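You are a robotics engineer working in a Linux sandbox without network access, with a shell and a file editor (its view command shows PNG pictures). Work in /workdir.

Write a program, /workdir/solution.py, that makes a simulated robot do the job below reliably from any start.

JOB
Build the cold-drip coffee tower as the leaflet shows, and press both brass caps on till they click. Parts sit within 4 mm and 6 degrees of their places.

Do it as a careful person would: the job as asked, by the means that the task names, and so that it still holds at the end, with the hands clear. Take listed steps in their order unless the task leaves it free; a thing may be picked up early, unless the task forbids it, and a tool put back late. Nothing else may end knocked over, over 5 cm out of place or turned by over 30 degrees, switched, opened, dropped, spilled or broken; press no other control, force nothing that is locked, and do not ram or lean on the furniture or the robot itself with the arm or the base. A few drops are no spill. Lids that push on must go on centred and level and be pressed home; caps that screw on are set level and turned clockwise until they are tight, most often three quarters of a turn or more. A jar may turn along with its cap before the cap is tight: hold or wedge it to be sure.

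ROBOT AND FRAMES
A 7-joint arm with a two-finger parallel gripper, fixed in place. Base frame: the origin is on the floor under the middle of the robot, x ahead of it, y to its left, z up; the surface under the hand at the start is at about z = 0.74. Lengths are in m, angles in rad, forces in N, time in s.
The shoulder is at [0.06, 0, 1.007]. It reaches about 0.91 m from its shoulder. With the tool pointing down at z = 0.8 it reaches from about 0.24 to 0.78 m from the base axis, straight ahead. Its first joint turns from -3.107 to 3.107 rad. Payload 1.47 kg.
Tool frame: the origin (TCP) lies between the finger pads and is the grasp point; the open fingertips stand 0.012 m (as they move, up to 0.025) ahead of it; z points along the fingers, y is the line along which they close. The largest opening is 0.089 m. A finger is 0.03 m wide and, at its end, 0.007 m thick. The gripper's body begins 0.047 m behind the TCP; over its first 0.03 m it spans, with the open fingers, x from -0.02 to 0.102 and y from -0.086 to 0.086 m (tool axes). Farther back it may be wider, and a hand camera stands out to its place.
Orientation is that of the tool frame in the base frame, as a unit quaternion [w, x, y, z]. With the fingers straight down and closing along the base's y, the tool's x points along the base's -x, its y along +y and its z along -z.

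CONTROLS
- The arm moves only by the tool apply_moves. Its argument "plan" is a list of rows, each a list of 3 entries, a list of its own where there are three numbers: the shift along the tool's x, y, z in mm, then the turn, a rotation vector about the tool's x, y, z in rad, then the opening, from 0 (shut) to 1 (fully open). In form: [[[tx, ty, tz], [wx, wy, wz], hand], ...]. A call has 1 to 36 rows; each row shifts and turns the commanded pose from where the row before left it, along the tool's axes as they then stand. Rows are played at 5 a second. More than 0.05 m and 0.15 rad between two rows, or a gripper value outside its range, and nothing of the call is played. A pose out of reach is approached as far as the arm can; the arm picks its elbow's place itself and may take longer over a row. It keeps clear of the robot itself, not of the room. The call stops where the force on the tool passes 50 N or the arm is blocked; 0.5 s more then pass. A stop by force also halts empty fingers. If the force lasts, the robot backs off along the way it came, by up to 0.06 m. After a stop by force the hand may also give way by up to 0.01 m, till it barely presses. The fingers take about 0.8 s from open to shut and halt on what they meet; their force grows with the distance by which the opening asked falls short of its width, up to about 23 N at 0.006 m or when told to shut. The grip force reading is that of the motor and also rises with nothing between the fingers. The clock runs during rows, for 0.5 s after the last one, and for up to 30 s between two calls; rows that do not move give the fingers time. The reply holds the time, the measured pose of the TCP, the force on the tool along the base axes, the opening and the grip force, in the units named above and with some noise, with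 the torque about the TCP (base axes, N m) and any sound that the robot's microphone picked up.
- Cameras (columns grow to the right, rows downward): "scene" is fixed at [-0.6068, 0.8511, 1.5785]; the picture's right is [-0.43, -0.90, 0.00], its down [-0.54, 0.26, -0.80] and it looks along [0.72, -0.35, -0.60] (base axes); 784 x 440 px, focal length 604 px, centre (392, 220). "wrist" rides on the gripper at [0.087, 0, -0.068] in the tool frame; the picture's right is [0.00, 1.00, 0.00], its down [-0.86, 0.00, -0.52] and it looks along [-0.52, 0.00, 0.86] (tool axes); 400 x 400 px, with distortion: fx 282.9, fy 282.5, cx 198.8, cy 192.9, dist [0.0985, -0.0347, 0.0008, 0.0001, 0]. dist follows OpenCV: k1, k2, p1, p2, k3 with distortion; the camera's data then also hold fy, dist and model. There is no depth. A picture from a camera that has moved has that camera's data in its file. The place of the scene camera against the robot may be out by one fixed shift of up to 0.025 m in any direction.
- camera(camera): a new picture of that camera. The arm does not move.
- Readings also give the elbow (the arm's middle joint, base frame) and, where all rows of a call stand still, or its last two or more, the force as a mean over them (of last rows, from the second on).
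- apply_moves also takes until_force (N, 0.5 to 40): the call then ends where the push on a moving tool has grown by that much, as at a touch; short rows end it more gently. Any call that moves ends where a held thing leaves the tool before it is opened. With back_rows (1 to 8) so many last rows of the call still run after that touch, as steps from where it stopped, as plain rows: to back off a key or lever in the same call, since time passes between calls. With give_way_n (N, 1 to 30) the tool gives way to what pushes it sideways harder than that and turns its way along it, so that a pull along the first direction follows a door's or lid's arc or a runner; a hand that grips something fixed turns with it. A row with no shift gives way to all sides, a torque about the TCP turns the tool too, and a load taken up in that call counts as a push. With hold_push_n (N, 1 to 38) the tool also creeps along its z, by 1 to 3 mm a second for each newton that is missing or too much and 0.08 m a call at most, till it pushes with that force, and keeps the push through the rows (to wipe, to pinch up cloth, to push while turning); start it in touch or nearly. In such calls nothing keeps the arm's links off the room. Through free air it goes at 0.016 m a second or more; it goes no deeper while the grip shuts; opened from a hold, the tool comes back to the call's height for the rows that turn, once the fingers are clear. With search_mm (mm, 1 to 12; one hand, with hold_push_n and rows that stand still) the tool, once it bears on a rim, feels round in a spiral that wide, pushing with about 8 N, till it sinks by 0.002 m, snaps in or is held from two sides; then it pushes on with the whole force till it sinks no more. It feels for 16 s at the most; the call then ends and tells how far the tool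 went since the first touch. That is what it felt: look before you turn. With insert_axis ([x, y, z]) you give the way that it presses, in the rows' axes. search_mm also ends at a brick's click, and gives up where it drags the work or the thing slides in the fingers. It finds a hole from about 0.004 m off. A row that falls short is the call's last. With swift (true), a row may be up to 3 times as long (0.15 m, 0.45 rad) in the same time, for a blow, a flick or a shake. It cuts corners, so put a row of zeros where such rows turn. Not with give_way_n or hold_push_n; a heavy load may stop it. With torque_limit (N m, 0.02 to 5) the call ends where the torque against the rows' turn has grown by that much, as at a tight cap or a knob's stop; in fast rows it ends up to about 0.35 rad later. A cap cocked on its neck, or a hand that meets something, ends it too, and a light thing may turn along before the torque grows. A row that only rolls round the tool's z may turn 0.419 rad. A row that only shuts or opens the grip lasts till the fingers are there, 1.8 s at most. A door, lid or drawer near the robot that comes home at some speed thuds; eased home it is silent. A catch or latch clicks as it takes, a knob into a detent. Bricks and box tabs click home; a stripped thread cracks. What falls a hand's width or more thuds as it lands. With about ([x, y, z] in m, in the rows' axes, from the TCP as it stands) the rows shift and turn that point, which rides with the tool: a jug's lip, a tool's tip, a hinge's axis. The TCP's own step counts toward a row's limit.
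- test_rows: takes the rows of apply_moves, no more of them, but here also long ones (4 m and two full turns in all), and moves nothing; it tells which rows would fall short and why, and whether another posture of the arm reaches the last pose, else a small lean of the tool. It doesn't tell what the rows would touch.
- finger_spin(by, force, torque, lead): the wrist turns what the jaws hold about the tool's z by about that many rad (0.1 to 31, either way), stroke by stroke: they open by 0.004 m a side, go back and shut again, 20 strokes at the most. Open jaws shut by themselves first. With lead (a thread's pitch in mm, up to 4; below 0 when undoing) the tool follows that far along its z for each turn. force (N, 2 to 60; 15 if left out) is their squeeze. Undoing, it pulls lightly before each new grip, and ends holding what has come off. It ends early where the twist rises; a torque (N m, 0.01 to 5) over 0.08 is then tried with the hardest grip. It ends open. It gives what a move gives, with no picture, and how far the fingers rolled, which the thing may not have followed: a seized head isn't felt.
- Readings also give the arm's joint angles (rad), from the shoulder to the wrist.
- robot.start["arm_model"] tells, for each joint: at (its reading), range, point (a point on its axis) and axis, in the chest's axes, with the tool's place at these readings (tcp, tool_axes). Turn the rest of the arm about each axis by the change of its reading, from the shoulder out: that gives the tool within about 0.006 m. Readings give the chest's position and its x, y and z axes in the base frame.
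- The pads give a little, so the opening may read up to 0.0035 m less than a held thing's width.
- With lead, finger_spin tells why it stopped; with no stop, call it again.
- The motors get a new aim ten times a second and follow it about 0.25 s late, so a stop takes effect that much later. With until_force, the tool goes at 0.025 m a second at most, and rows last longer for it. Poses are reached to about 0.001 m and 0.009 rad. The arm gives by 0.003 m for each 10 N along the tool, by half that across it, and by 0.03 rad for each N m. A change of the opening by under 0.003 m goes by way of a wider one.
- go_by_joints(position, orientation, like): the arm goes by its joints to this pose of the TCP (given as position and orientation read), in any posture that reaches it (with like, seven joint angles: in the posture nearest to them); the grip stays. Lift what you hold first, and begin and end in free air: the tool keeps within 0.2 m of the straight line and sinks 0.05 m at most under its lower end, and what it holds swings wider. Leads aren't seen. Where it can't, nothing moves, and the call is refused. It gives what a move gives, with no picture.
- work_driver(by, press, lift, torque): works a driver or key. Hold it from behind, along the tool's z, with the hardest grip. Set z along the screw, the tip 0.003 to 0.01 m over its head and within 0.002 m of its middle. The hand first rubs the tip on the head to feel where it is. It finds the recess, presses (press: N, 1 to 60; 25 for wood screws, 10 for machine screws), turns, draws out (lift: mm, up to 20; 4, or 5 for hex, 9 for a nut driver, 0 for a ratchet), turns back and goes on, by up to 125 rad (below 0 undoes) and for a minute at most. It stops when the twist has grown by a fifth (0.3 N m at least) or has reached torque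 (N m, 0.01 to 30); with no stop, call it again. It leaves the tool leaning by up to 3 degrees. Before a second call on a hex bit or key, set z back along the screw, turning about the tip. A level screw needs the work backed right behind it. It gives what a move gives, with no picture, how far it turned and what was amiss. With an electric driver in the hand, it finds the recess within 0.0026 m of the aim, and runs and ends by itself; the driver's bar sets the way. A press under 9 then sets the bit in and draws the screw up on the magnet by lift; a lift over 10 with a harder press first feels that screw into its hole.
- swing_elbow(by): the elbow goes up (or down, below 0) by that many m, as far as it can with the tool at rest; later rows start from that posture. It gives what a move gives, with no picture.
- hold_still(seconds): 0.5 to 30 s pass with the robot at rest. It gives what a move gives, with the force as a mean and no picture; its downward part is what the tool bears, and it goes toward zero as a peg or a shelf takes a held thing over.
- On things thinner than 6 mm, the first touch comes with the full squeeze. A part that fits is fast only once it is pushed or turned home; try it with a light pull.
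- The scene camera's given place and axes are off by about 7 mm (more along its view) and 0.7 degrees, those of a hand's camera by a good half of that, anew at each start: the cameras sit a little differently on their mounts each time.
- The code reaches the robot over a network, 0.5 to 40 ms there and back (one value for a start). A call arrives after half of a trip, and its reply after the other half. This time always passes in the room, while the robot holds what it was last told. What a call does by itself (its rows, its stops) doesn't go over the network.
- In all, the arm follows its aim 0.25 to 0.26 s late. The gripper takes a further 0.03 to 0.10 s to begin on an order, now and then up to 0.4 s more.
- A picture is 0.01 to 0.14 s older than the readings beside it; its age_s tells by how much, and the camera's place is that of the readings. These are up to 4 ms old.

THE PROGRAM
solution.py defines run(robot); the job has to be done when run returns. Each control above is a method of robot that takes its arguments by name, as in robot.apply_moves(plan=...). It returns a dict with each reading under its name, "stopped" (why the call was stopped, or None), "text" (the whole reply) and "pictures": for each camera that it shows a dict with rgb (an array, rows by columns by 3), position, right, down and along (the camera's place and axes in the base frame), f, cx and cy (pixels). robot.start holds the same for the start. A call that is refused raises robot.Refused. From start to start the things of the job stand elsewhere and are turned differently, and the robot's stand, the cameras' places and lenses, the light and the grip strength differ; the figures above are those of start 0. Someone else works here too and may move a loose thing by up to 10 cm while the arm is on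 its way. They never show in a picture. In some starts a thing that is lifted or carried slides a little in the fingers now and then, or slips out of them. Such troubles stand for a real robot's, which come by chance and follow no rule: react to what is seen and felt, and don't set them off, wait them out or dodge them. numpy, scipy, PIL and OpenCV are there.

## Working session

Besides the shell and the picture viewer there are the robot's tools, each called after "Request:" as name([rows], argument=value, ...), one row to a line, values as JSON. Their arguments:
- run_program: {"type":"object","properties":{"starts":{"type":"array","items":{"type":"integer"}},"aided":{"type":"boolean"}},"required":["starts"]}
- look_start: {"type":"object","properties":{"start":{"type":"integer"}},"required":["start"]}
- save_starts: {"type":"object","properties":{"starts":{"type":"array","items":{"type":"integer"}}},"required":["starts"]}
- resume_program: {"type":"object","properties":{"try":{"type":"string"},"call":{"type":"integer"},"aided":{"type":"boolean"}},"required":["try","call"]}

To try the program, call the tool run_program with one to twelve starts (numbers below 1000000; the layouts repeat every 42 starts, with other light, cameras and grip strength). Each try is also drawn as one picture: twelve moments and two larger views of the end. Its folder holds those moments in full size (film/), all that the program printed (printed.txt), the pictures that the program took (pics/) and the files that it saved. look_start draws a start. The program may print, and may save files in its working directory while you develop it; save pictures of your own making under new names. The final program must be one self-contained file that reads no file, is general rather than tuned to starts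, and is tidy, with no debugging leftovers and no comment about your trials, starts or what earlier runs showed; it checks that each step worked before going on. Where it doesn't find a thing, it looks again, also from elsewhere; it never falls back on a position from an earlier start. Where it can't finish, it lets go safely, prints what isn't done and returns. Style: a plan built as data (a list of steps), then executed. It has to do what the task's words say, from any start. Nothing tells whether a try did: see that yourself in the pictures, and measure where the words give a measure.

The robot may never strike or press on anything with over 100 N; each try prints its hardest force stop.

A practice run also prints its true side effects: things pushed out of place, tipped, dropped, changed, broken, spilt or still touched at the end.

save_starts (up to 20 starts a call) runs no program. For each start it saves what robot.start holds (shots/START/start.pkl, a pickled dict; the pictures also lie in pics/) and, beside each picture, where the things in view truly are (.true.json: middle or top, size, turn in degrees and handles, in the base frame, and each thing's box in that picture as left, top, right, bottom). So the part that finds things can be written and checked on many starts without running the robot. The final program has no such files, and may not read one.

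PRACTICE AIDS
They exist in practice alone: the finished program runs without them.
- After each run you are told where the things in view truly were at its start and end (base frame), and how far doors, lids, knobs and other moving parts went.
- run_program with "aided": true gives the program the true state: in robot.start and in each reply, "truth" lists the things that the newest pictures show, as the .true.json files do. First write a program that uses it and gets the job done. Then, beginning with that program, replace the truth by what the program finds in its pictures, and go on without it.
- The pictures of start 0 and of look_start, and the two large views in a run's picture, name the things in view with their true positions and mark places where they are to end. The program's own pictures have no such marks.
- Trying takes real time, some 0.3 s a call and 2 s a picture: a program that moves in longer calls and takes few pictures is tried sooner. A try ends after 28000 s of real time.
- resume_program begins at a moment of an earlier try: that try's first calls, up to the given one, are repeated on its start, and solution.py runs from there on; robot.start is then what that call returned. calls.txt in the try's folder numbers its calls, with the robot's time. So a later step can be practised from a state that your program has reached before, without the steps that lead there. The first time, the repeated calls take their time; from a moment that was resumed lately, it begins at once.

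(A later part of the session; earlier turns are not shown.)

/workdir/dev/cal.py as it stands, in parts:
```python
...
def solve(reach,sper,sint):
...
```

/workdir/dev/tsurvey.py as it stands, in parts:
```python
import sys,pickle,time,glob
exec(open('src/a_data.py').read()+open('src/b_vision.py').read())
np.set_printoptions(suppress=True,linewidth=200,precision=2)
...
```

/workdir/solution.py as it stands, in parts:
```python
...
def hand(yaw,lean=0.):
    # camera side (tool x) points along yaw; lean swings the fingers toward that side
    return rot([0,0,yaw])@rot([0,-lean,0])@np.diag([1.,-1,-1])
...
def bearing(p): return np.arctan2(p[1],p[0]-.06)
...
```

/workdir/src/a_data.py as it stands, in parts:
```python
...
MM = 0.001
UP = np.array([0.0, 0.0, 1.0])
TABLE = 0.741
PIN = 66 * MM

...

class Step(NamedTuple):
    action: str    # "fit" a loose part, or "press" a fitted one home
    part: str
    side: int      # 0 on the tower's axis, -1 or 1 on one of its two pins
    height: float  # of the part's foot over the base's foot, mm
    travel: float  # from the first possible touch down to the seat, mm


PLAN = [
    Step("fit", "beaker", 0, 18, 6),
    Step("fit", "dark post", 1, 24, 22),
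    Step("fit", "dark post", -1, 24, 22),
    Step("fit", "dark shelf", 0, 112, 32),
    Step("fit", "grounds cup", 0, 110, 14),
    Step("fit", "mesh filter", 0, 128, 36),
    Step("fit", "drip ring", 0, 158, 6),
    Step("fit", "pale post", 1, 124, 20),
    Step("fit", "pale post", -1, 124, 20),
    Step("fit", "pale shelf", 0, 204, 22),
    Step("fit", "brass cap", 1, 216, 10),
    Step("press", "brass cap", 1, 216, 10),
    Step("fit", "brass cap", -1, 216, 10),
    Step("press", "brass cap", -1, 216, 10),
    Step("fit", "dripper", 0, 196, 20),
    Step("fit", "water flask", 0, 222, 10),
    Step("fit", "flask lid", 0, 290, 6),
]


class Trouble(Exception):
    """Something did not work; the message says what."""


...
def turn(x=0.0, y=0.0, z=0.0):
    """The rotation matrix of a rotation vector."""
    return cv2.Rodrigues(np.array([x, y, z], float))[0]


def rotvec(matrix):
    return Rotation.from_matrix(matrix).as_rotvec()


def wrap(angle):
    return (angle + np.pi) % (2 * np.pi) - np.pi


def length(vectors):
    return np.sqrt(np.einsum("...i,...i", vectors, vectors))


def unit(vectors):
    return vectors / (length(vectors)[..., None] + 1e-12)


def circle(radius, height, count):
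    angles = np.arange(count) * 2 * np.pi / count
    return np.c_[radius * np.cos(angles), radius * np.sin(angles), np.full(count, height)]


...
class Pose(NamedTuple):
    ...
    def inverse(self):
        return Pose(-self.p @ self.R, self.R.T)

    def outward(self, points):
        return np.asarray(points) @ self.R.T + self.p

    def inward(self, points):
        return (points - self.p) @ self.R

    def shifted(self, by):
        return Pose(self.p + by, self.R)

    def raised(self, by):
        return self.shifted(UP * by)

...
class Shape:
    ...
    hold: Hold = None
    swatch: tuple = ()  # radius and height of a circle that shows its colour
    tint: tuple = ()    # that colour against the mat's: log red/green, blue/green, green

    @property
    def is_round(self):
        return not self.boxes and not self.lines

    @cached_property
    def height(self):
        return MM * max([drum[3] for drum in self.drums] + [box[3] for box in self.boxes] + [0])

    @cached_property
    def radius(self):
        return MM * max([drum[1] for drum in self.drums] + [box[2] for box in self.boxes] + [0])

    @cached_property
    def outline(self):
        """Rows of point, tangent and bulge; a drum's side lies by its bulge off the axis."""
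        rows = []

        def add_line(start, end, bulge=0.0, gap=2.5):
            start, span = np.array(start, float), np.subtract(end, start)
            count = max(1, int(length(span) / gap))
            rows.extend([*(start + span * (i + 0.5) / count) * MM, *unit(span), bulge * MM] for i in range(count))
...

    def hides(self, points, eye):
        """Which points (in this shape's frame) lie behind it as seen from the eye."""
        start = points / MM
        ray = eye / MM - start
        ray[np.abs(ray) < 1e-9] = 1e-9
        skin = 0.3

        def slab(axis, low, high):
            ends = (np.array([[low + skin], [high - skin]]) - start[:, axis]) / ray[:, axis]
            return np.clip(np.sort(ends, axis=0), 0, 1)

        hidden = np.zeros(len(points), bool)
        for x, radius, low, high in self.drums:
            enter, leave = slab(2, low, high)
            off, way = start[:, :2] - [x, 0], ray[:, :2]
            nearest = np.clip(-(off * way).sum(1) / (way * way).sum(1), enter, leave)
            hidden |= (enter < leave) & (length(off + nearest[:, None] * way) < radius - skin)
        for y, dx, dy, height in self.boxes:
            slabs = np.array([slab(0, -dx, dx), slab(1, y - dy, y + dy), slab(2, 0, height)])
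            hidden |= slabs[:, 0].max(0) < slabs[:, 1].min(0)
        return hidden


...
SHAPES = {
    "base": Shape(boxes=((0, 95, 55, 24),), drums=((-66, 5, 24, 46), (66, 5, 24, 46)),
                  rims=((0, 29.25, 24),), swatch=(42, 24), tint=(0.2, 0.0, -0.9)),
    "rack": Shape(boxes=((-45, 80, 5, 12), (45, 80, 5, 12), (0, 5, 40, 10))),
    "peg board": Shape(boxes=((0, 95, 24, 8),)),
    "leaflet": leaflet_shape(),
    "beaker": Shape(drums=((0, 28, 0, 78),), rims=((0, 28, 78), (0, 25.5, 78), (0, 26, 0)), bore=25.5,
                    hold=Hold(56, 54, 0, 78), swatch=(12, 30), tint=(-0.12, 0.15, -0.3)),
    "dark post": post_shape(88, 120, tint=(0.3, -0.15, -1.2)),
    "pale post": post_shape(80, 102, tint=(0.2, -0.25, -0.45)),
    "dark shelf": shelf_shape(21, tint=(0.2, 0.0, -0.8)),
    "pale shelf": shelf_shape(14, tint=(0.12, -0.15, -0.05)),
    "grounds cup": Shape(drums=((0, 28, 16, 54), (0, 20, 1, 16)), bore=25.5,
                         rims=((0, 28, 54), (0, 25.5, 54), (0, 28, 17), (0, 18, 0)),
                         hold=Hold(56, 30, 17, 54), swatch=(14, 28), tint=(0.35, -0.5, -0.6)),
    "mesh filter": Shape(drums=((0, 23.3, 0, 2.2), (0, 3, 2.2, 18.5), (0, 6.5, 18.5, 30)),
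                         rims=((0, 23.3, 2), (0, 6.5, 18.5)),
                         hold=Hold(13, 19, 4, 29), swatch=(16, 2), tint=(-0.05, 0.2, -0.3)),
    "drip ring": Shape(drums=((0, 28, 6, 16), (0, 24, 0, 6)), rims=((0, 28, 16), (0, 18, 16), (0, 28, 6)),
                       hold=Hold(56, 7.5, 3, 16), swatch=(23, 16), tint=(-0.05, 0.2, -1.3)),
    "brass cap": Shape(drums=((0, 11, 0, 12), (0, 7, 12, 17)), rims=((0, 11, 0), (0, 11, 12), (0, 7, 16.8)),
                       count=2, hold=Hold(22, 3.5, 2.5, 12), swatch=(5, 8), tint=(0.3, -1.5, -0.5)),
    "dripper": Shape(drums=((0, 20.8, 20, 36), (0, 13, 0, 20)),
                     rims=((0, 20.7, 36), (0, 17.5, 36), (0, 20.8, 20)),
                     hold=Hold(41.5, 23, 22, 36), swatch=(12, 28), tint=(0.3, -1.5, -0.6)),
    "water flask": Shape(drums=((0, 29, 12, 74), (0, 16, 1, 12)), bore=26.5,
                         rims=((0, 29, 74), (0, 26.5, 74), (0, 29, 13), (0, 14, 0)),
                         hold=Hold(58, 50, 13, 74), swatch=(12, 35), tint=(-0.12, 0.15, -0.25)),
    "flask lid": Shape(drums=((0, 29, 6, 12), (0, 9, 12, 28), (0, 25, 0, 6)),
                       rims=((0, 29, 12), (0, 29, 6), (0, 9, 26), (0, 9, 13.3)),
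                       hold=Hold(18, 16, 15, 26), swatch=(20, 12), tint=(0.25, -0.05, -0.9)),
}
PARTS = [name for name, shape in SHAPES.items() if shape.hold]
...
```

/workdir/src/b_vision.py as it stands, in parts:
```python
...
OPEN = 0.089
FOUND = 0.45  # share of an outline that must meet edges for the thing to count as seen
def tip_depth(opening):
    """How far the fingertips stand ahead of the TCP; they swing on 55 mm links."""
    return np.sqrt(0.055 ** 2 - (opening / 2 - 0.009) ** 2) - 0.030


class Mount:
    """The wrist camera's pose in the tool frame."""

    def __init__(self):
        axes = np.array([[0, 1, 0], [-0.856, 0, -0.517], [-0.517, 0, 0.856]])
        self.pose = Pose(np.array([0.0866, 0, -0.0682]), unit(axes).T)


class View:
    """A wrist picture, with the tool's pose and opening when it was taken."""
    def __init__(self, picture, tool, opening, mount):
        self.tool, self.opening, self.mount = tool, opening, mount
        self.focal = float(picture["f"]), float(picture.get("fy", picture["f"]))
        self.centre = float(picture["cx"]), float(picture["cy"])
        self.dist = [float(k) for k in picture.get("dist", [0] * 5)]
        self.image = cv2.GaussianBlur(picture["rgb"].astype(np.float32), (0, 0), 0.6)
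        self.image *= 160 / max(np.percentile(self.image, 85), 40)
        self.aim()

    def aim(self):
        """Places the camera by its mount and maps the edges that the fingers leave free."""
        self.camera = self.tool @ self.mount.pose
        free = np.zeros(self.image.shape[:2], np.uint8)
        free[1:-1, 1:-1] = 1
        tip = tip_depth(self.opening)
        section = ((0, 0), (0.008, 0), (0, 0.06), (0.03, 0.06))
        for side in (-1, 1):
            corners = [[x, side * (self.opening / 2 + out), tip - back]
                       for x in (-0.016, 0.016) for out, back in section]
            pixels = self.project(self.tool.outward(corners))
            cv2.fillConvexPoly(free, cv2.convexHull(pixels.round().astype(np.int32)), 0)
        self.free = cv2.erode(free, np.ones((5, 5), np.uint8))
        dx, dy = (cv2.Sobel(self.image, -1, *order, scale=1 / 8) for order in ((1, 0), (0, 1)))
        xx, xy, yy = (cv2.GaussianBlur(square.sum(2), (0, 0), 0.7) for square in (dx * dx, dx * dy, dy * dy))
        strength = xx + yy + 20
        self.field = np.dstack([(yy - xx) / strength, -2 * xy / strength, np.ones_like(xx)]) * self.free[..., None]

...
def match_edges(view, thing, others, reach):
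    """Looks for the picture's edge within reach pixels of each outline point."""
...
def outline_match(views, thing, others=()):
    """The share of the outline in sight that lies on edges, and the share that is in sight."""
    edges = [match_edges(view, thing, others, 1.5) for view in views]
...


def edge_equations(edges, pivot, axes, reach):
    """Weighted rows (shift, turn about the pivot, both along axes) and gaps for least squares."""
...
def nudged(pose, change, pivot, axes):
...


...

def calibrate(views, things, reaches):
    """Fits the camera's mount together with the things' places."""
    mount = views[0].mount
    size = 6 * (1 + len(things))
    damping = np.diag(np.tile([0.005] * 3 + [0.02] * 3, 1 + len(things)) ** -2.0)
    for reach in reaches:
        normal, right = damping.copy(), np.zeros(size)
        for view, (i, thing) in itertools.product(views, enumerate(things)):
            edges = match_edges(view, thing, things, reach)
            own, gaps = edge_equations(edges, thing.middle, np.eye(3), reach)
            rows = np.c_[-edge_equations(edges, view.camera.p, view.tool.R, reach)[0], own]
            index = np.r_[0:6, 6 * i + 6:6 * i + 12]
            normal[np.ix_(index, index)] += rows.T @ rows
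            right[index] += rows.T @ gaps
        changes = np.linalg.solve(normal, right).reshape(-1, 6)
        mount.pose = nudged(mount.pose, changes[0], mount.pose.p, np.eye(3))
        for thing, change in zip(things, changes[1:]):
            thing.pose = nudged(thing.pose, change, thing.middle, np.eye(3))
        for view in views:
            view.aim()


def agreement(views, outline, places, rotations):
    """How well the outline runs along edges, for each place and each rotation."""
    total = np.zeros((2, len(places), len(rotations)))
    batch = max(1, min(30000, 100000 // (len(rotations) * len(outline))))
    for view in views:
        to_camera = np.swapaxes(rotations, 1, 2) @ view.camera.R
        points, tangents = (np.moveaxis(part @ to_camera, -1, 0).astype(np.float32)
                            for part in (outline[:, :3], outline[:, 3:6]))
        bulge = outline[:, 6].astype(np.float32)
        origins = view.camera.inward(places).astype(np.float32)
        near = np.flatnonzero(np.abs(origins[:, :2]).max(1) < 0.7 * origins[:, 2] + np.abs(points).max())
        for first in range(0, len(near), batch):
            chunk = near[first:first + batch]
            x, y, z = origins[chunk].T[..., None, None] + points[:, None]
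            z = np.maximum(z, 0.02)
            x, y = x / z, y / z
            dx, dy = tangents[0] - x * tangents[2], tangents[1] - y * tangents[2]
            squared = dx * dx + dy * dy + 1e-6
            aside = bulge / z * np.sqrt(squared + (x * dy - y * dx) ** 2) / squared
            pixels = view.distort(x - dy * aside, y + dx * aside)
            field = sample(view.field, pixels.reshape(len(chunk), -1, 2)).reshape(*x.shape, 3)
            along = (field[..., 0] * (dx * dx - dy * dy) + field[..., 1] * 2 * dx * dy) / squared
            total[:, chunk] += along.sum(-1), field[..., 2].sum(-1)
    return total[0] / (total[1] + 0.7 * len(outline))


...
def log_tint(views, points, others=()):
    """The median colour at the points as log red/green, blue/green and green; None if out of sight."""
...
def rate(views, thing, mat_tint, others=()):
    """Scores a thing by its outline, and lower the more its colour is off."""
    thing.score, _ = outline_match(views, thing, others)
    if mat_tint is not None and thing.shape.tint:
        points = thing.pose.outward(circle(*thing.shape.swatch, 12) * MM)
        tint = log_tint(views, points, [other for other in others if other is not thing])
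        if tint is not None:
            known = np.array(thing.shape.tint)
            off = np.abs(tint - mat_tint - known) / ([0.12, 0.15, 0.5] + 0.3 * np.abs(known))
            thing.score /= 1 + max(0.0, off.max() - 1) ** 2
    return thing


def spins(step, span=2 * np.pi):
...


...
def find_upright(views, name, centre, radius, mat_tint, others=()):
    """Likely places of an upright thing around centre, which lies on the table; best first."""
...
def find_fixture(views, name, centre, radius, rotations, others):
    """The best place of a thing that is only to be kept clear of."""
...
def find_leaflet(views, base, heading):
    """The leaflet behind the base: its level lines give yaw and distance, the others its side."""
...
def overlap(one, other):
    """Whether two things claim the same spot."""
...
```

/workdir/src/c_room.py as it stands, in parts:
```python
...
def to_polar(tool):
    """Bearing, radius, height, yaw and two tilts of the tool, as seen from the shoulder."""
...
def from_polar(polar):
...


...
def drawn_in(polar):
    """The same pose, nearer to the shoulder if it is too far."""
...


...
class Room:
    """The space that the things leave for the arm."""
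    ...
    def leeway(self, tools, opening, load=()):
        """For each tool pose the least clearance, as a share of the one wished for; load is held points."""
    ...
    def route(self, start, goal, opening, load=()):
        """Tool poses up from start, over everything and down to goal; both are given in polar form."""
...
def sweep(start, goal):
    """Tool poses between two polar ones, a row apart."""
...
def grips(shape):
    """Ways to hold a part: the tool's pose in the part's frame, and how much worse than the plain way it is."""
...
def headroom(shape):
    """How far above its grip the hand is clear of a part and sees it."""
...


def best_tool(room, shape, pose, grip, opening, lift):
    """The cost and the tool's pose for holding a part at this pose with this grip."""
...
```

```bash
cd /workdir && python - <<'E'
import re
a=open('src/a_data.py').read()
old=a[a.index('class Step(NamedTuple)'):a.index('class Trouble')]
new='''class Step(NamedTuple):
    action: str    # "fit" a loose part, or "press" a fitted one home
    part: str
    side: int      # 0 on the tower's axis, -1 or 1 on one of its two pins
    on: str        # the part that centres it
    height: float  # of the part's foot over the base's foot, mm
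    travel: float  # from the first possible touch down to the seat, mm


PLAN = [
    Step("fit", "beaker", 0, "base", 18, 6),
    Step("fit", "dark post", 1, "base", 24, 22),
    Step("fit", "dark post", -1, "base", 24, 22),
    Step("fit", "dark shelf", 0, "dark post", 112, 32),
    Step("fit", "grounds cup", 0, "dark shelf", 110, 14),
    Step("fit", "mesh filter", 0, "grounds cup", 128, 36),
    Step("fit", "drip ring", 0, "grounds cup", 158, 6),
    Step("fit", "pale post", 1, "dark post", 124, 20),
    Step("fit", "pale post", -1, "dark post", 124, 20),
    Step("fit", "pale shelf", 0, "pale post", 204, 22),
    Step("fit", "brass cap", 1, "pale post", 216, 10),
    Step("press", "brass cap", 1, "pale post", 216, 10),
    Step("fit", "brass cap", -1, "pale post", 216, 10),
    Step("press", "brass cap", -1, "pale post", 216, 10),
    Step("fit", "dripper", 0, "pale shelf", 196, 20),
    Step("fit", "water flask", 0, "dripper", 222, 10),
    Step("fit", "flask lid", 0, "water flask", 290, 6),
]


'''
a=a.replace(old,new)
a=a.replace('TABLE = 0.741\n','TABLE = 0.7413\n')
for o,n in [('(-0.12, 0.15, -0.3)','(-0.1, 0.12, -0.25)'),('(0.3, -0.15, -1.2)','(0.22, -0.16, -1.05)'),('(0.2, -0.25, -0.45)','(0.135, -0.165, -0.4)'),
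 ('21, tint=(0.2, 0.0, -0.8)','21, tint=(0.165, -0.025, -0.6)'),('(0.12, -0.15, -0.05)','(0.1, -0.15, 0.0)'),('(0.35, -0.5, -0.6)','(0.19, -0.28, -0.44)'),
 ('(-0.05, 0.2, -0.3)','(-0.06, 0.14, -0.17)'),('(-0.05, 0.2, -1.3)','(-0.06, 0.14, -1.0)'),('(0.3, -1.5, -0.5)','(0.17, -0.85, -0.15)'),('(0.3, -1.5, -0.6)','(0.2, -0.95, -0.4)'),
 ('(-0.12, 0.15, -0.25)','(-0.11, 0.11, -0.18)'),('(0.25, -0.05, -0.9)','(0.155, -0.01, -0.6)')]:
    assert o in a,o; a=a.replace(o,n)
a=a.replace('''    def hides(self, points, eye):''','''    @cached_property
    def hull(self):
        """Points all over its outside."""
        points = [circle(radius, height, 12) + [x, 0, 0] for x, radius, *ends in self.drums for height in ends]
        for y, dx, dy, height in self.boxes:
            points.append(list(itertools.product(np.linspace(-dx, dx, 11), (y - dy, y, y + dy), (0, height))))
        return np.vstack(points) * MM

    def hides(self, points, eye):''')
open('src/a_data.py','w').write(a.rstrip('\n')+'\n\n\n')
b=open('src/b_vision.py').read()
b=b.replace('''"""The wrist camera's pose in the tool frame."""''','''"""The wrist camera's pose in the tool frame, and its true focal length over the given one."""''')
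b=b.replace('''unit(axes).T)
''','''unit(axes).T)
        self.zoom = 1.0
''')
b=b.replace('''        self.focal = float(picture["f"]), float(picture.get("fy", picture["f"]))
''','''        self.given_focal = picture["f"], picture.get("fy", picture["f"])
''')
b=b.replace('''        self.camera = self.tool @ self.mount.pose
''','''        self.camera = self.tool @ self.mount.pose
        self.focal = [float(focal * self.mount.zoom) for focal in self.given_focal]
''')
old=b[b.index('def calibrate'):b.index('def agreement')]
new='''def calibrate(views, things, reaches, zoom_slack=1e-5):
    """Fits the camera's mount together with the things' places; the first thing lies flat on the table."""
    mount = views[0].mount
    slack = np.r_[zoom_slack, np.tile([0.005] * 3 + [0.02] * 3, 1 + len(things))]
    slack[9:12] = 1e-6
    things[0].pose = Pose(np.r_[things[0].pose.p[:2], TABLE], turn(z=things[0].pose.yaw))
    for reach in reaches:
        normal, right = np.diag(slack ** -2.0), np.zeros(len(slack))
        for view, (i, thing) in itertools.product(views, enumerate(things)):
            edges = match_edges(view, thing, things, reach)
            own, gaps = edge_equations(edges, thing.middle, np.eye(3), reach)
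            depths = view.camera.inward(edges.points[~np.isnan(edges.gaps)])[:, 2]
            rows = np.c_[-depths * (own[:, :3] @ view.camera.R[:, 2]),
                         -edge_equations(edges, view.camera.p, view.tool.R, reach)[0], own]
            index = np.r_[0:7, 6 * i + 7:6 * i + 13]
            normal[np.ix_(index, index)] += rows.T @ rows
            right[index] += rows.T @ gaps
        zoom, *changes = np.linalg.solve(normal, right)
        changes = np.reshape(changes, (-1, 6))
        mount.zoom *= 1 + zoom
        mount.pose = nudged(mount.pose, changes[0], mount.pose.p, np.eye(3))
        for thing, change in zip(things, changes[1:]):
            thing.pose = nudged(thing.pose, change, thing.middle, np.eye(3))
        for view in views:
            view.aim()


'''
b=b.replace(old,new)
b=b.replace("([0.12, 0.15, 0.5] + 0.3 * np.abs(known))","([0.1, 0.12, 0.3] + 0.3 * np.abs(known) - 0.3 * UP * min(known[1] + 0.2, 0))")
open('src/b_vision.py','w').write(b.rstrip('\n')+'\n\n\n')
E
cat > src/d_arm.py <<'E'
# ---------------------------------------------------------------- the arm

class Arm:
    """The robot's controls, in terms of tool poses."""

    def __init__(self, robot):
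        self.robot, self.mount = robot, Mount()
        self.jaws = OPEN
        self.read(robot.start)

    def read(self, reply):
        w, x, y, z = reply["orientation"]
        self.pose = Pose(np.array(reply["position"]), Rotation.from_quat([x, y, z, w]).as_matrix())
        self.opening, self.force = reply["opening"], np.array(reply["contact_force"])
        self.stopped, self.text = reply["stopped"], reply["text"]
        self.roll = reply["joint angles"][6]

    @property
    def polar(self):
        polar = to_polar(self.pose)
        polar[3] = wrap(polar[3] + self.roll) - self.roll
        return polar

    def follow(self, tools, **options):
        """Goes through the poses, one a row; tells whether it got through without a stop."""
        moves = [before.inverse() @ after for before, after in zip([self.pose, *tools], tools)]
        rows = [[(move.p / MM).tolist(), rotvec(move.R).tolist(), min(1.0, self.jaws / OPEN)] for move in moves]
        for first in range(0, len(rows), 36):
            self.read(self.robot.apply_moves(plan=rows[first:first + 36], **options))
            if self.stopped:
                return False
        return True

    def line(self, goal, step=0.02, rest=0, **options):
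        """Goes straight to the goal and stays there for some rows."""
        shift, twist = goal.p - self.pose.p, rotvec(self.pose.R.T @ goal.R)
        count = max(1, int(np.ceil(max(length(shift) / step, length(twist) / 0.1))))
        shares = np.minimum(np.arange(1, count + rest + 1) / count, 1)
        return self.follow([Pose(self.pose.p + s * shift, self.pose.R @ turn(*s * twist)) for s in shares], **options)

    def set_jaws(self, opening):
        self.jaws = opening
        self.follow([self.pose] * 2)

    def look(self):
        picture = self.robot.camera(camera="wrist")["pictures"]["wrist"]
        return View(picture, self.pose, self.opening, self.mount)


E
cat > src/e_bench.py <<'E'
# ---------------------------------------------------------------- what is where

class Bench:
    """What is known of the things: the tower so far, the loose parts and the fixtures."""

    def __init__(self, base):
        self.base = base
        self.fitted = {}  # by the step that fitted them
        self.loose, self.fixtures = [], []
        self.mat_tint = None

    @property
    def tower(self):
        return [self.base, *self.fitted.values()]

    @property
    def things(self):
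        return self.tower + self.loose + self.fixtures

    def room(self, without=None):
        return Room([thing for thing in self.things if thing is not without])

    def missing(self):
        names = [thing.name for thing in self.things]
        return [name for name in PARTS if names.count(name) < SHAPES[name].count]

    def drawn_place(self, step):
        """Where the leaflet has the step's part."""
        return self.base.pose @ Pose(np.array([step.side * PIN, 0, step.height * MM]), np.eye(3))

    def seat(self, step):
        """Where the step's part goes, given how the parts under it have come to sit."""
        place = self.drawn_place(step)
        offsets = {done.side: self.drawn_place(done).inward(thing.pose.outward(UP * thing.shape.height)) * [1, 1, 0]
                   for done, thing in self.fitted.items() if done.part == step.on and step.side in (0, done.side)}
        if not offsets:
            return place
        skew = (offsets[1][1] - offsets[-1][1]) / (2 * PIN) if len(offsets) == 2 else 0
        return place @ Pose(np.mean(list(offsets.values()), 0), turn(z=skew))

    def search(self, views, centre, radius):
        """Looks in the views for the parts that are missing."""
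        centre = np.r_[centre[:2], TABLE]
        found = [thing for name in self.missing()
                 for thing in find_upright(views, name, centre, radius, self.mat_tint, self.things)]
        for thing in sorted(found, key=lambda thing: -thing.score):
            taken = any(overlap(thing, other) for other in [self.base, *self.loose])
            if thing.score > FOUND and thing.name in self.missing() and not taken:
                self.loose.append(thing)

    def find_fixtures(self, views):
        self.fixtures = [find_leaflet(views, self.base.pose, bearing(self.base.pose.p))]
        for name, kept in (("rack", "shelf"), ("peg board", "post")):
            places = [np.r_[thing.pose.p[:2], TABLE] for thing in self.loose if kept in thing.name]
            if places:
                fixture = find_fixture(views, name, np.mean(places, 0), 0.1, spins(np.radians(4), np.pi), self.things)
                if fixture.score > 0.55:
                    self.fixtures.append(fixture)


E
cat > src/f_build.py <<'E'
# ---------------------------------------------------------------- the work

# Looks at the kit: the spot seen (left of the base, beyond it), the hand's yaw and its lean.
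SURVEY = ((0.2, 0.04, 0.4, 0.5), (0.25, -0.15, 1.3, 0.35), (0.2, -0.07, 2.6, 0.1), (0, -0.15, 0, 0.15),
          (-0.16, 0.05, 0, 0.5), (-0.3, 0.02, -0.7, 0.45), (-0.26, -0.17, -1.6, 0.35), (-0.17, 0.02, -2.7, 0.1))


class Builder:
    def __init__(self, robot):
        self.robot, self.arm = robot, Arm(robot)
        self.bench = None
        self.held = self.grip = None  # the part in the hand, and the tool's pose in its frame

    # ---- getting about

    def travel(self, goal):
        arm = self.arm
        load = self.grip.inward(self.held.shape.hull) if self.held else ()
        opening = arm.opening if self.held else max(arm.jaws, arm.opening)
        tools = self.bench.room(self.held).route(arm.polar, drawn_in(to_polar(goal)), opening, load)
        if not arm.follow(tools + tools[-1:] * 2):
            raise Trouble(f"the arm was stopped on its way: {arm.stopped}")

    def look_from_above(self, spot, axes, height):
        sight = axes @ [-0.4, 0, 0.92]
        place = spot - axes @ self.arm.mount.pose.p
        polar = to_polar(Pose(place + sight * (height - place[2]) / sight[2], axes))
        polar[1] = max(polar[1], 0.3)
        if self.bench:
            self.travel(from_polar(polar))
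        else:
            tools = sweep(self.arm.polar, drawn_in(polar))
            self.arm.follow(tools + tools[-1:] * 2)
        return self.arm.look()

    def look_round(self):
        base = self.bench.base.pose.p
        axes = turn(z=bearing(base))
        looks = SURVEY if self.arm.polar[3] > -0.3 else SURVEY[::-1]
        return [self.look_from_above(base + axes @ [out, left, 0], axes @ hand(yaw, lean), 1.08)
                for left, out, yaw, lean in looks]

    # ---- finding things

    def find_base(self):
        scene = self.robot.start["pictures"]["scene"]
        eye, along = np.array(scene["position"]), np.array(scene["along"])
        ahead = bearing(eye + along * (0.8 - eye[2]) / along[2])
        for aside, out in itertools.product((0, 0.5, -0.5, 1, -1, 1.5, -1.5), (0.58, 0.42)):
            spot = from_polar([ahead + aside, out, TABLE, 0, 0, 0]).p
            view = self.look_from_above(spot, hand(ahead + aside, 0.5), 1.17)
            base = find_upright([view], "base", spot, 0.32, None)[0]
            if base.score > FOUND:
                return base, view
        raise Trouble("the tower's base is nowhere in sight")

    def survey(self):
        base, overview = self.find_base()
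        bench = self.bench = Bench(base)
        views = [overview, *self.look_round()]
        calibrate(views, [base], (16, 12, 8, 6, 4, 3, 2, 2))
        around = np.vstack([circle(radius, 0, 40) for radius in (0.115, 0.13, 0.145)])
        bench.mat_tint = log_tint(views, base.pose.outward(around))
        bench.search(views, base.pose.p, 0.45)
        bench.find_fixtures(views)
        for yaw in (-1.6, 0, 1.6):
            self.travel(Pose(base.pose.p + UP * 0.11, hand(bearing(base.pose.p) + yaw)))
            views.append(self.arm.look())
        calibrate(views, [base, *bench.loose], (6, 4, 3, 2, 1.5, 1.5), zoom_slack=0.01)

    def hover_over(self, step):
        bench, arm = self.bench, self.arm
        parts = [thing for thing in bench.loose if thing.name == step.part]
        if not parts:
            raise Trouble(f"no {step.part} is in sight")
        _, part, grip, tool = min((self.choose_grip(part, step) for part in parts), key=lambda choice: choice[0])
        arm.jaws = OPEN
        self.travel(tool.raised(headroom(part.shape)))
        view = arm.look()
        within = part.pose.inverse() @ tool
        fit([view], [part], (3, 3, 0.1, 0.2, 0.2, 0 if part.shape.is_round else 2), bench.things)
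        if rate([view], part, None, bench.things).score < FOUND:
            bench.loose.remove(part)
            bench.search([view], part.pose.p, 0.13)
            raise Trouble(f"the {part.name} is not where it was")
        return part, grip, part.pose @ within, view

    # ---- handling parts

    def choose_grip(self, part, step):
        shape, room, seat = part.shape, self.bench.room(part), self.bench.seat(step)
        width = shape.hold.width * MM
        best = np.inf, part, None, None
        for grip, cost in sorted(grips(shape), key=lambda option: option[1]):
            if cost < best[0]:
                taking, tool = best_tool(room, shape, part.pose, grip, width + 2 * PLAY, headroom(shape))
                cost += taking
            if cost < best[0]:
                cost += best_tool(room, shape, seat, grip, width + 2 * MM, (step.travel + 20) * MM)[0]
            if cost < best[0]:
                best = cost, part, grip, tool
        return best

    def pick(self, step):
        arm = self.arm
        part, grip, tool, view = self.hover_over(step)
        width = part.shape.hold.width * MM
        arm.set_jaws(width + 2 * PLAY)
        for height in (0.008, 0):
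            if not arm.line(tool.raised(height), step=0.005, until_force=5):
                raise Trouble(f"the fingers met something beside the {part.name}")
        arm.look()
        arm.set_jaws(0)
        if not -0.005 < arm.opening - width < 0.003:
            raise Trouble(f"the fingers missed the {part.name}")
        part.pose = tool @ grip.inverse()
        self.held, self.grip = part, part.pose.inverse() @ arm.pose
        self.feel_held(arm.look())
        if not arm.line(arm.pose.shifted(part.pose.R[:, 2] * 0.035), step=0.01):
            raise Trouble(f"the {part.name} did not come up: {arm.stopped}")

    def feel_held(self, view):
        part = self.held
        part.pose = view.tool @ self.grip.inverse()
        axes = view.tool.R
        fit([view], [part], (2, 2, 2, 0.3, 1, 0 if part.shape.is_round else 1), self.bench.things, axes=axes)
        self.grip = part.pose.inverse() @ view.tool
        return rate([view], part, None, self.bench.things).score

    def seat_held(self, step):
        arm, bench, part = self.arm, self.bench, self.held
        lift = (step.travel + 20) * MM
        seat = bench.seat(step)
        cost, tool = best_tool(bench.room(part), part.shape, seat, self.grip, arm.opening + 3 * MM, lift)
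        like = seat.inverse() @ tool @ self.grip.inverse()
        self.travel(tool.raised(lift))
        view = arm.look()
        self.feel_held(view)
        fit([view], bench.tower, (0.3, 0.3, 0, 0, 0, 0.2), bench.things)
        tool = bench.seat(step) @ like @ self.grip
        for height in (10, 6, 3):
            arm.line(tool.raised((step.travel + height) * MM))
        arm.line(tool.raised(-8 * MM), step=0.002, until_force=5)
        return arm.pose.p[2] - tool.p[2]

    def release(self):
        arm, part = self.arm, self.held
        room = self.bench.room(part)
        part.pose = arm.pose @ self.grip.inverse()
        openings = part.shape.hold.width * MM + np.array([12, 8, 5, 3]) * MM
        arm.set_jaws(next((wide for wide in openings if room.leeway([arm.pose], wide)[0] > 0.4), openings[-1]))
        self.held = None
        arm.line(from_polar(drawn_in(to_polar(arm.pose.raised(headroom(part.shape))))), step=0.015)
        arm.set_jaws(OPEN)

    # ---- the steps

    def fit(self, step):
        bench = self.bench
        self.pick(step)
        part = self.held
        self.seat_held(step)
        self.release()
        view = self.arm.look()
        part.pose = bench.seat(step)
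        fit([view], [part], (2, 2, 0, 0, 0, 0 if part.shape.is_round else 1), bench.things)
        rate([view], part, None, bench.things)
        bench.loose.remove(part)
        bench.fitted[step] = part

    def press(self, step):
        arm, bench = self.arm, self.bench
        cap = bench.fitted[step._replace(action="fit")]
        grip = Pose(UP * (cap.shape.height + tip_depth(0)), hand(0))
        _, tool = best_tool(bench.room(cap), cap.shape, bench.seat(step), grip, 0, 0.02)
        arm.jaws = 0
        self.travel(tool.raised(0.015))
        arm.line(tool.raised(-0.004), step=0.002, until_force=4)
        for _ in range(10):
            arm.line(arm.pose.raised(-0.001), rest=2)
            if "click" in arm.text or arm.force[2] > 32:
                break
        arm.line(tool.raised(0.02))


def run(robot):
    builder = Builder(robot)
    builder.survey()
    for step in PLAN:
        for attempt in range(3):
            try:
                getattr(builder, step.action)(step)
                break
            except Trouble as trouble:
                print(trouble)
                if builder.held:
                    return
E
cat > dev/wrap.py <<'E'


# ================= dev wrapper =================
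import pickle as _pk, sys as _sys, time as _time, traceback as _tb
np.set_printoptions(suppress=True,linewidth=200,precision=1)
_NAME={'tower base':'base','coffee beaker':'beaker','brass dripper':'dripper'}
class _D: truth=None; shots=[]; last=None; log=None; b=None; step=None; t=0
def _say(*a): print(f'{_D.t:6.1f}',*a,file=_D.log,flush=True)
def _who(n=2):
    f=_sys._getframe(n); out=[]
    while f and len(out)<3:
        if isinstance(f.f_locals.get('self'),Builder) and not f.f_code.co_name.startswith(('_','<')): out.append(f.f_code.co_name)
        f=f.f_back
    return '<'.join(out)
def _true(t):
    c=[x for x in _D.truth or [] if _NAME.get(x['name'],x['name'])==t.name]
    if not c: return ''
    x=min(c,key=lambda x:length(t.middle-x['centre'])); return f"dT={(t.middle-x['centre'])*1000} tiltT={x['tilt']}"
def _desc(t): return f"{t.name} s={t.score:.2f} at {t.middle*1000} tilt {np.degrees(t.pose.tilt):.1f} {_true(t)}"
class _Proxy:
    def __init__(s,r): s.r=r; s.start=r.start; s.Refused=r.Refused; _D.truth=r.start.get('truth'); _D.last=r.start; s.n=0
    def __getattr__(s,name):
        def call(**kw):
            s.n+=1
            try: r=getattr(s.r,name)(**kw)
            except s.Refused as e: _say('REFUSED',name,e); raise
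            _D.truth=r.get('truth',_D.truth)
            if name=='camera':
                b=_D.b; st=[(t.name,t.pose.p,t.pose.R,t is b.held) for t in b.bench.things] if b and b.bench else []
                _D.shots.append(dict(n=s.n,who=_who(),step=tuple(_D.step or ()),pictures=r['pictures'],truth=_D.truth,things=st,last={k:v for k,v in _D.last.items() if k not in('pictures','truth')},mount=(b.arm.mount.pose.p,b.arm.mount.pose.R,b.arm.mount.zoom)))
                _say(f'#{s.n} look',_who())
            elif 'position' in r:
                _D.last=r; _D.t=r['time']; _D.n=s.n
            return r
        return call
def _patch(cls,name,after):
    old=getattr(cls,name)
    def _new(self,*a,**k):
        out=old(self,*a,**k); after(self,out,*a,**k); return out
    setattr(cls,name,_new)
def _after_follow(arm,out,tools,**k):
    L=_D.last; g=tools[-1]; extra=[l for l in L['text'].split('\n') if l.split(':')[0] not in L and l.strip()]
    _say(f"#{_D.n} {_who(3)} n={len(tools)} p={arm.pose.p*1000} err={(arm.pose.p-g.p)*1000} {np.degrees(length(rotvec(g.R.T@arm.pose.R))):.1f}d F={arm.force} w={arm.opening*1000:.1f}/{arm.jaws*1000:.0f}",k or '',arm.stopped or '',' '.join(extra)[:200])
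_patch(Arm,'follow',_after_follow)
def _after_survey(b,out):
    m=b.arm.mount; _say('mount',(m.pose.p-Mount().pose.p)*1000,rotvec(m.pose.R@Mount().pose.R.T)*1000,f'{m.zoom:.4f}','missing',b.bench.missing(),'cpu',_time.process_time())
    for t in b.bench.things: _say('   ',_desc(t))
_patch(Builder,'survey',_after_survey)
_fit=fit
def fit(views,group,*a,**k):
    before=group[0].pose; mid=group[0].middle; out=_fit(views,group,*a,**k); f=_sys._getframe(1)
    if isinstance(f.f_locals.get('self'),(Builder,Bench)):
        t=group[0]; sc=outline_match(views,t,_D.b.bench.things)
        _say('    fit',f.f_code.co_name,t.name,'moved',(t.middle-mid)*1000,np.degrees(rotvec(t.pose.R@before.R.T)),f's={sc[0]:.2f}/{sc[1]:.2f} tilt {np.degrees(t.pose.tilt):.1f}',_true(t))
    return out
def _step(name):
    old=getattr(Builder,name)
    def _new(self,step,*a,**k):
        _D.step=step; _say('==',*step[:3]); return old(self,step,*a,**k)
    setattr(Builder,name,_new)
_step('fit'); _step('press')
_patch(Builder,'__init__',lambda b,o,r:setattr(_D,'b',b))
_patch(Trouble,'__init__',lambda e,o,*a:_say('TROUBLE',*a))
_run=run
def run(robot):
    _D.log=open('log.txt','w')
    try: _run(_Proxy(robot))
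    except Exception: _say(_tb.format_exc()); print(_tb.format_exc()[-600:])
    finally:
        _pk.dump(_D.shots,open('shots.pkl','wb')); print('t',_D.t,'pics',len(_D.shots),'cpu',round(_time.process_time()))
E
cat > mk.sh <<'E'
#!/bin/bash
# mk.sh [final]
cd /workdir; cat src/*.py > solution.py; [ "$1" = final ] || cat dev/wrap.py >> solution.py; python -c "import ast;ast.parse(open('solution.py').read())" && wc -l solution.py
E
chmod +x mk.sh; ./mk.sh
```

```text
1175 solution.py
```

Request:
run_program(starts=[1,2], aided=true)

```text
start 1: the program ran to its end; ended at 454 s after 335 calls; force stops 0; side effects: none; picture: runs/009_start1/film.png
truly, at the start (base frame, m): tower base middle [0.353, 0.431, 0.764], turned -51.0 degrees; coffee beaker middle [0.17, 0.471, 0.781], turned 49.0 degrees; dark post middle [0.47, 0.201, 0.809], turned -45.0 degrees; pale post middle [0.54, 0.272, 0.8], turned -45.0 degrees; dark post middle [0.505, 0.236, 0.809], turned -45.0 degrees; pale post middle [0.575, 0.307, 0.8], turned -45.0 degrees; dark shelf middle [0.2, 0.56, 0.759], turned -42.0 degrees; pale shelf middle [0.262, 0.628, 0.759], turned -42.0 degrees; grounds cup middle [0.226, 0.385, 0.769], turned -63.0 degrees; mesh filter middle [0.415, 0.137, 0.756], turned 132.0 degrees; drip ring middle [0.3, 0.259, 0.75], turned -33.0 degrees; brass dripper middle [0.486, 0.31, 0.76], turned 138.0 degrees; water flask middle [0.5, 0.47, 0.779], turned 71.0 degrees; flask lid middle [0.082, 0.528, 0.755], turned -12.0 degrees; brass cap middle [0.368, 0.187, 0.75], turned 70.0 degrees; brass cap middle [0.383, 0.246, 0.75], turned 15.0 degrees
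truly, at the end (base frame, m): tower base middle [0.353, 0.431, 0.764], turned -51.0 degrees; coffee beaker middle [0.353, 0.43, 0.799], turned 28.0 degrees; dark post middle [0.395, 0.38, 0.826], turned -26.0 degrees; pale post middle [0.312, 0.483, 0.916], turned -45.0 degrees; dark post middle [0.312, 0.483, 0.826], turned -18.0 degrees; pale post middle [0.395, 0.38, 0.916], turned -107.0 degrees; dark shelf middle [0.354, 0.432, 0.859], turned -51.0 degrees; pale shelf middle [0.354, 0.432, 0.951], turned 129.0 degrees; grounds cup middle [0.355, 0.432, 0.874], turned -94.0 degrees; drip ring middle [0.354, 0.432, 0.903], turned 6.0 degrees; brass dripper middle [0.354, 0.432, 0.955], turned 125.0 degrees; water flask middle [0.309, 0.353, 0.77], turned -141.0 degrees; flask lid middle [0.349, 0.431, 0.987], turned -42.0 degrees; brass cap middle [0.312, 0.483, 0.966], turned 100.0 degrees; brass cap middle [0.395, 0.38, 0.966], turned 24.0 degrees; coffee tower leaflet middle [0.561, 0.654, 0.873], turned -42.0 degrees
t 453.9 pics 87 cpu 24

start 2: the program ran to its end; ended at 461 s after 335 calls; force stops 0; side effects: none; picture: runs/009_start2/film.png
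truly, at the start (base frame, m): tower base middle [0.343, 0.435, 0.764], turned -45.0 degrees; coffee beaker middle [0.121, 0.459, 0.781], turned -37.0 degrees; dark post middle [0.453, 0.259, 0.809], turned -45.0 degrees; pale post middle [0.523, 0.33, 0.8], turned -45.0 degrees; dark post middle [0.488, 0.294, 0.809], turned -45.0 degrees; pale post middle [0.558, 0.366, 0.8], turned -45.0 degrees; dark shelf middle [0.183, 0.581, 0.759], turned -26.0 degrees; pale shelf middle [0.287, 0.645, 0.758], turned 129.0 degrees; grounds cup middle [0.214, 0.285, 0.769], turned 141.0 degrees; mesh filter middle [0.408, 0.31, 0.756], turned 134.0 degrees; drip ring middle [0.32, 0.2, 0.75], turned 35.0 degrees; brass dripper middle [0.299, 0.314, 0.76], turned -39.0 degrees; water flask middle [0.444, 0.155, 0.779], turned 35.0 degrees; flask lid middle [0.043, 0.51, 0.755], turned 79.0 degrees; brass cap middle [0.236, 0.413, 0.75], turned 148.0 degrees; brass cap middle [0.371, 0.116, 0.75], turned -84.0 degrees
truly, at the end (base frame, m): tower base middle [0.343, 0.435, 0.764], turned -45.0 degrees; coffee beaker middle [0.344, 0.435, 0.799], turned -62.0 degrees; dark post middle [0.39, 0.388, 0.826], turned -37.0 degrees; pale post middle [0.296, 0.482, 0.916], turned -39.0 degrees; dark post middle [0.296, 0.482, 0.826], turned -10.0 degrees; pale post middle [0.39, 0.388, 0.916], turned -149.0 degrees; dark shelf middle [0.343, 0.436, 0.859], turned 135.0 degrees; pale shelf middle [0.343, 0.435, 0.951], turned 135.0 degrees; grounds cup middle [0.344, 0.436, 0.874], turned 136.0 degrees; drip ring middle [0.344, 0.437, 0.903], turned 50.0 degrees; brass dripper middle [0.342, 0.436, 0.955], turned -174.0 degrees; water flask middle [0.421, 0.221, 0.771], turned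 -112.0 degrees; flask lid middle [0.343, 0.436, 0.987], turned 44.0 degrees; brass cap middle [0.39, 0.388, 0.966], turned -16.0 degrees; brass cap middle [0.296, 0.482, 0.966], turned -99.0 degrees; peg board middle [0.506, 0.312, 0.752], turned -44.0 degrees
t 461.4 pics 87 cpu 25
```

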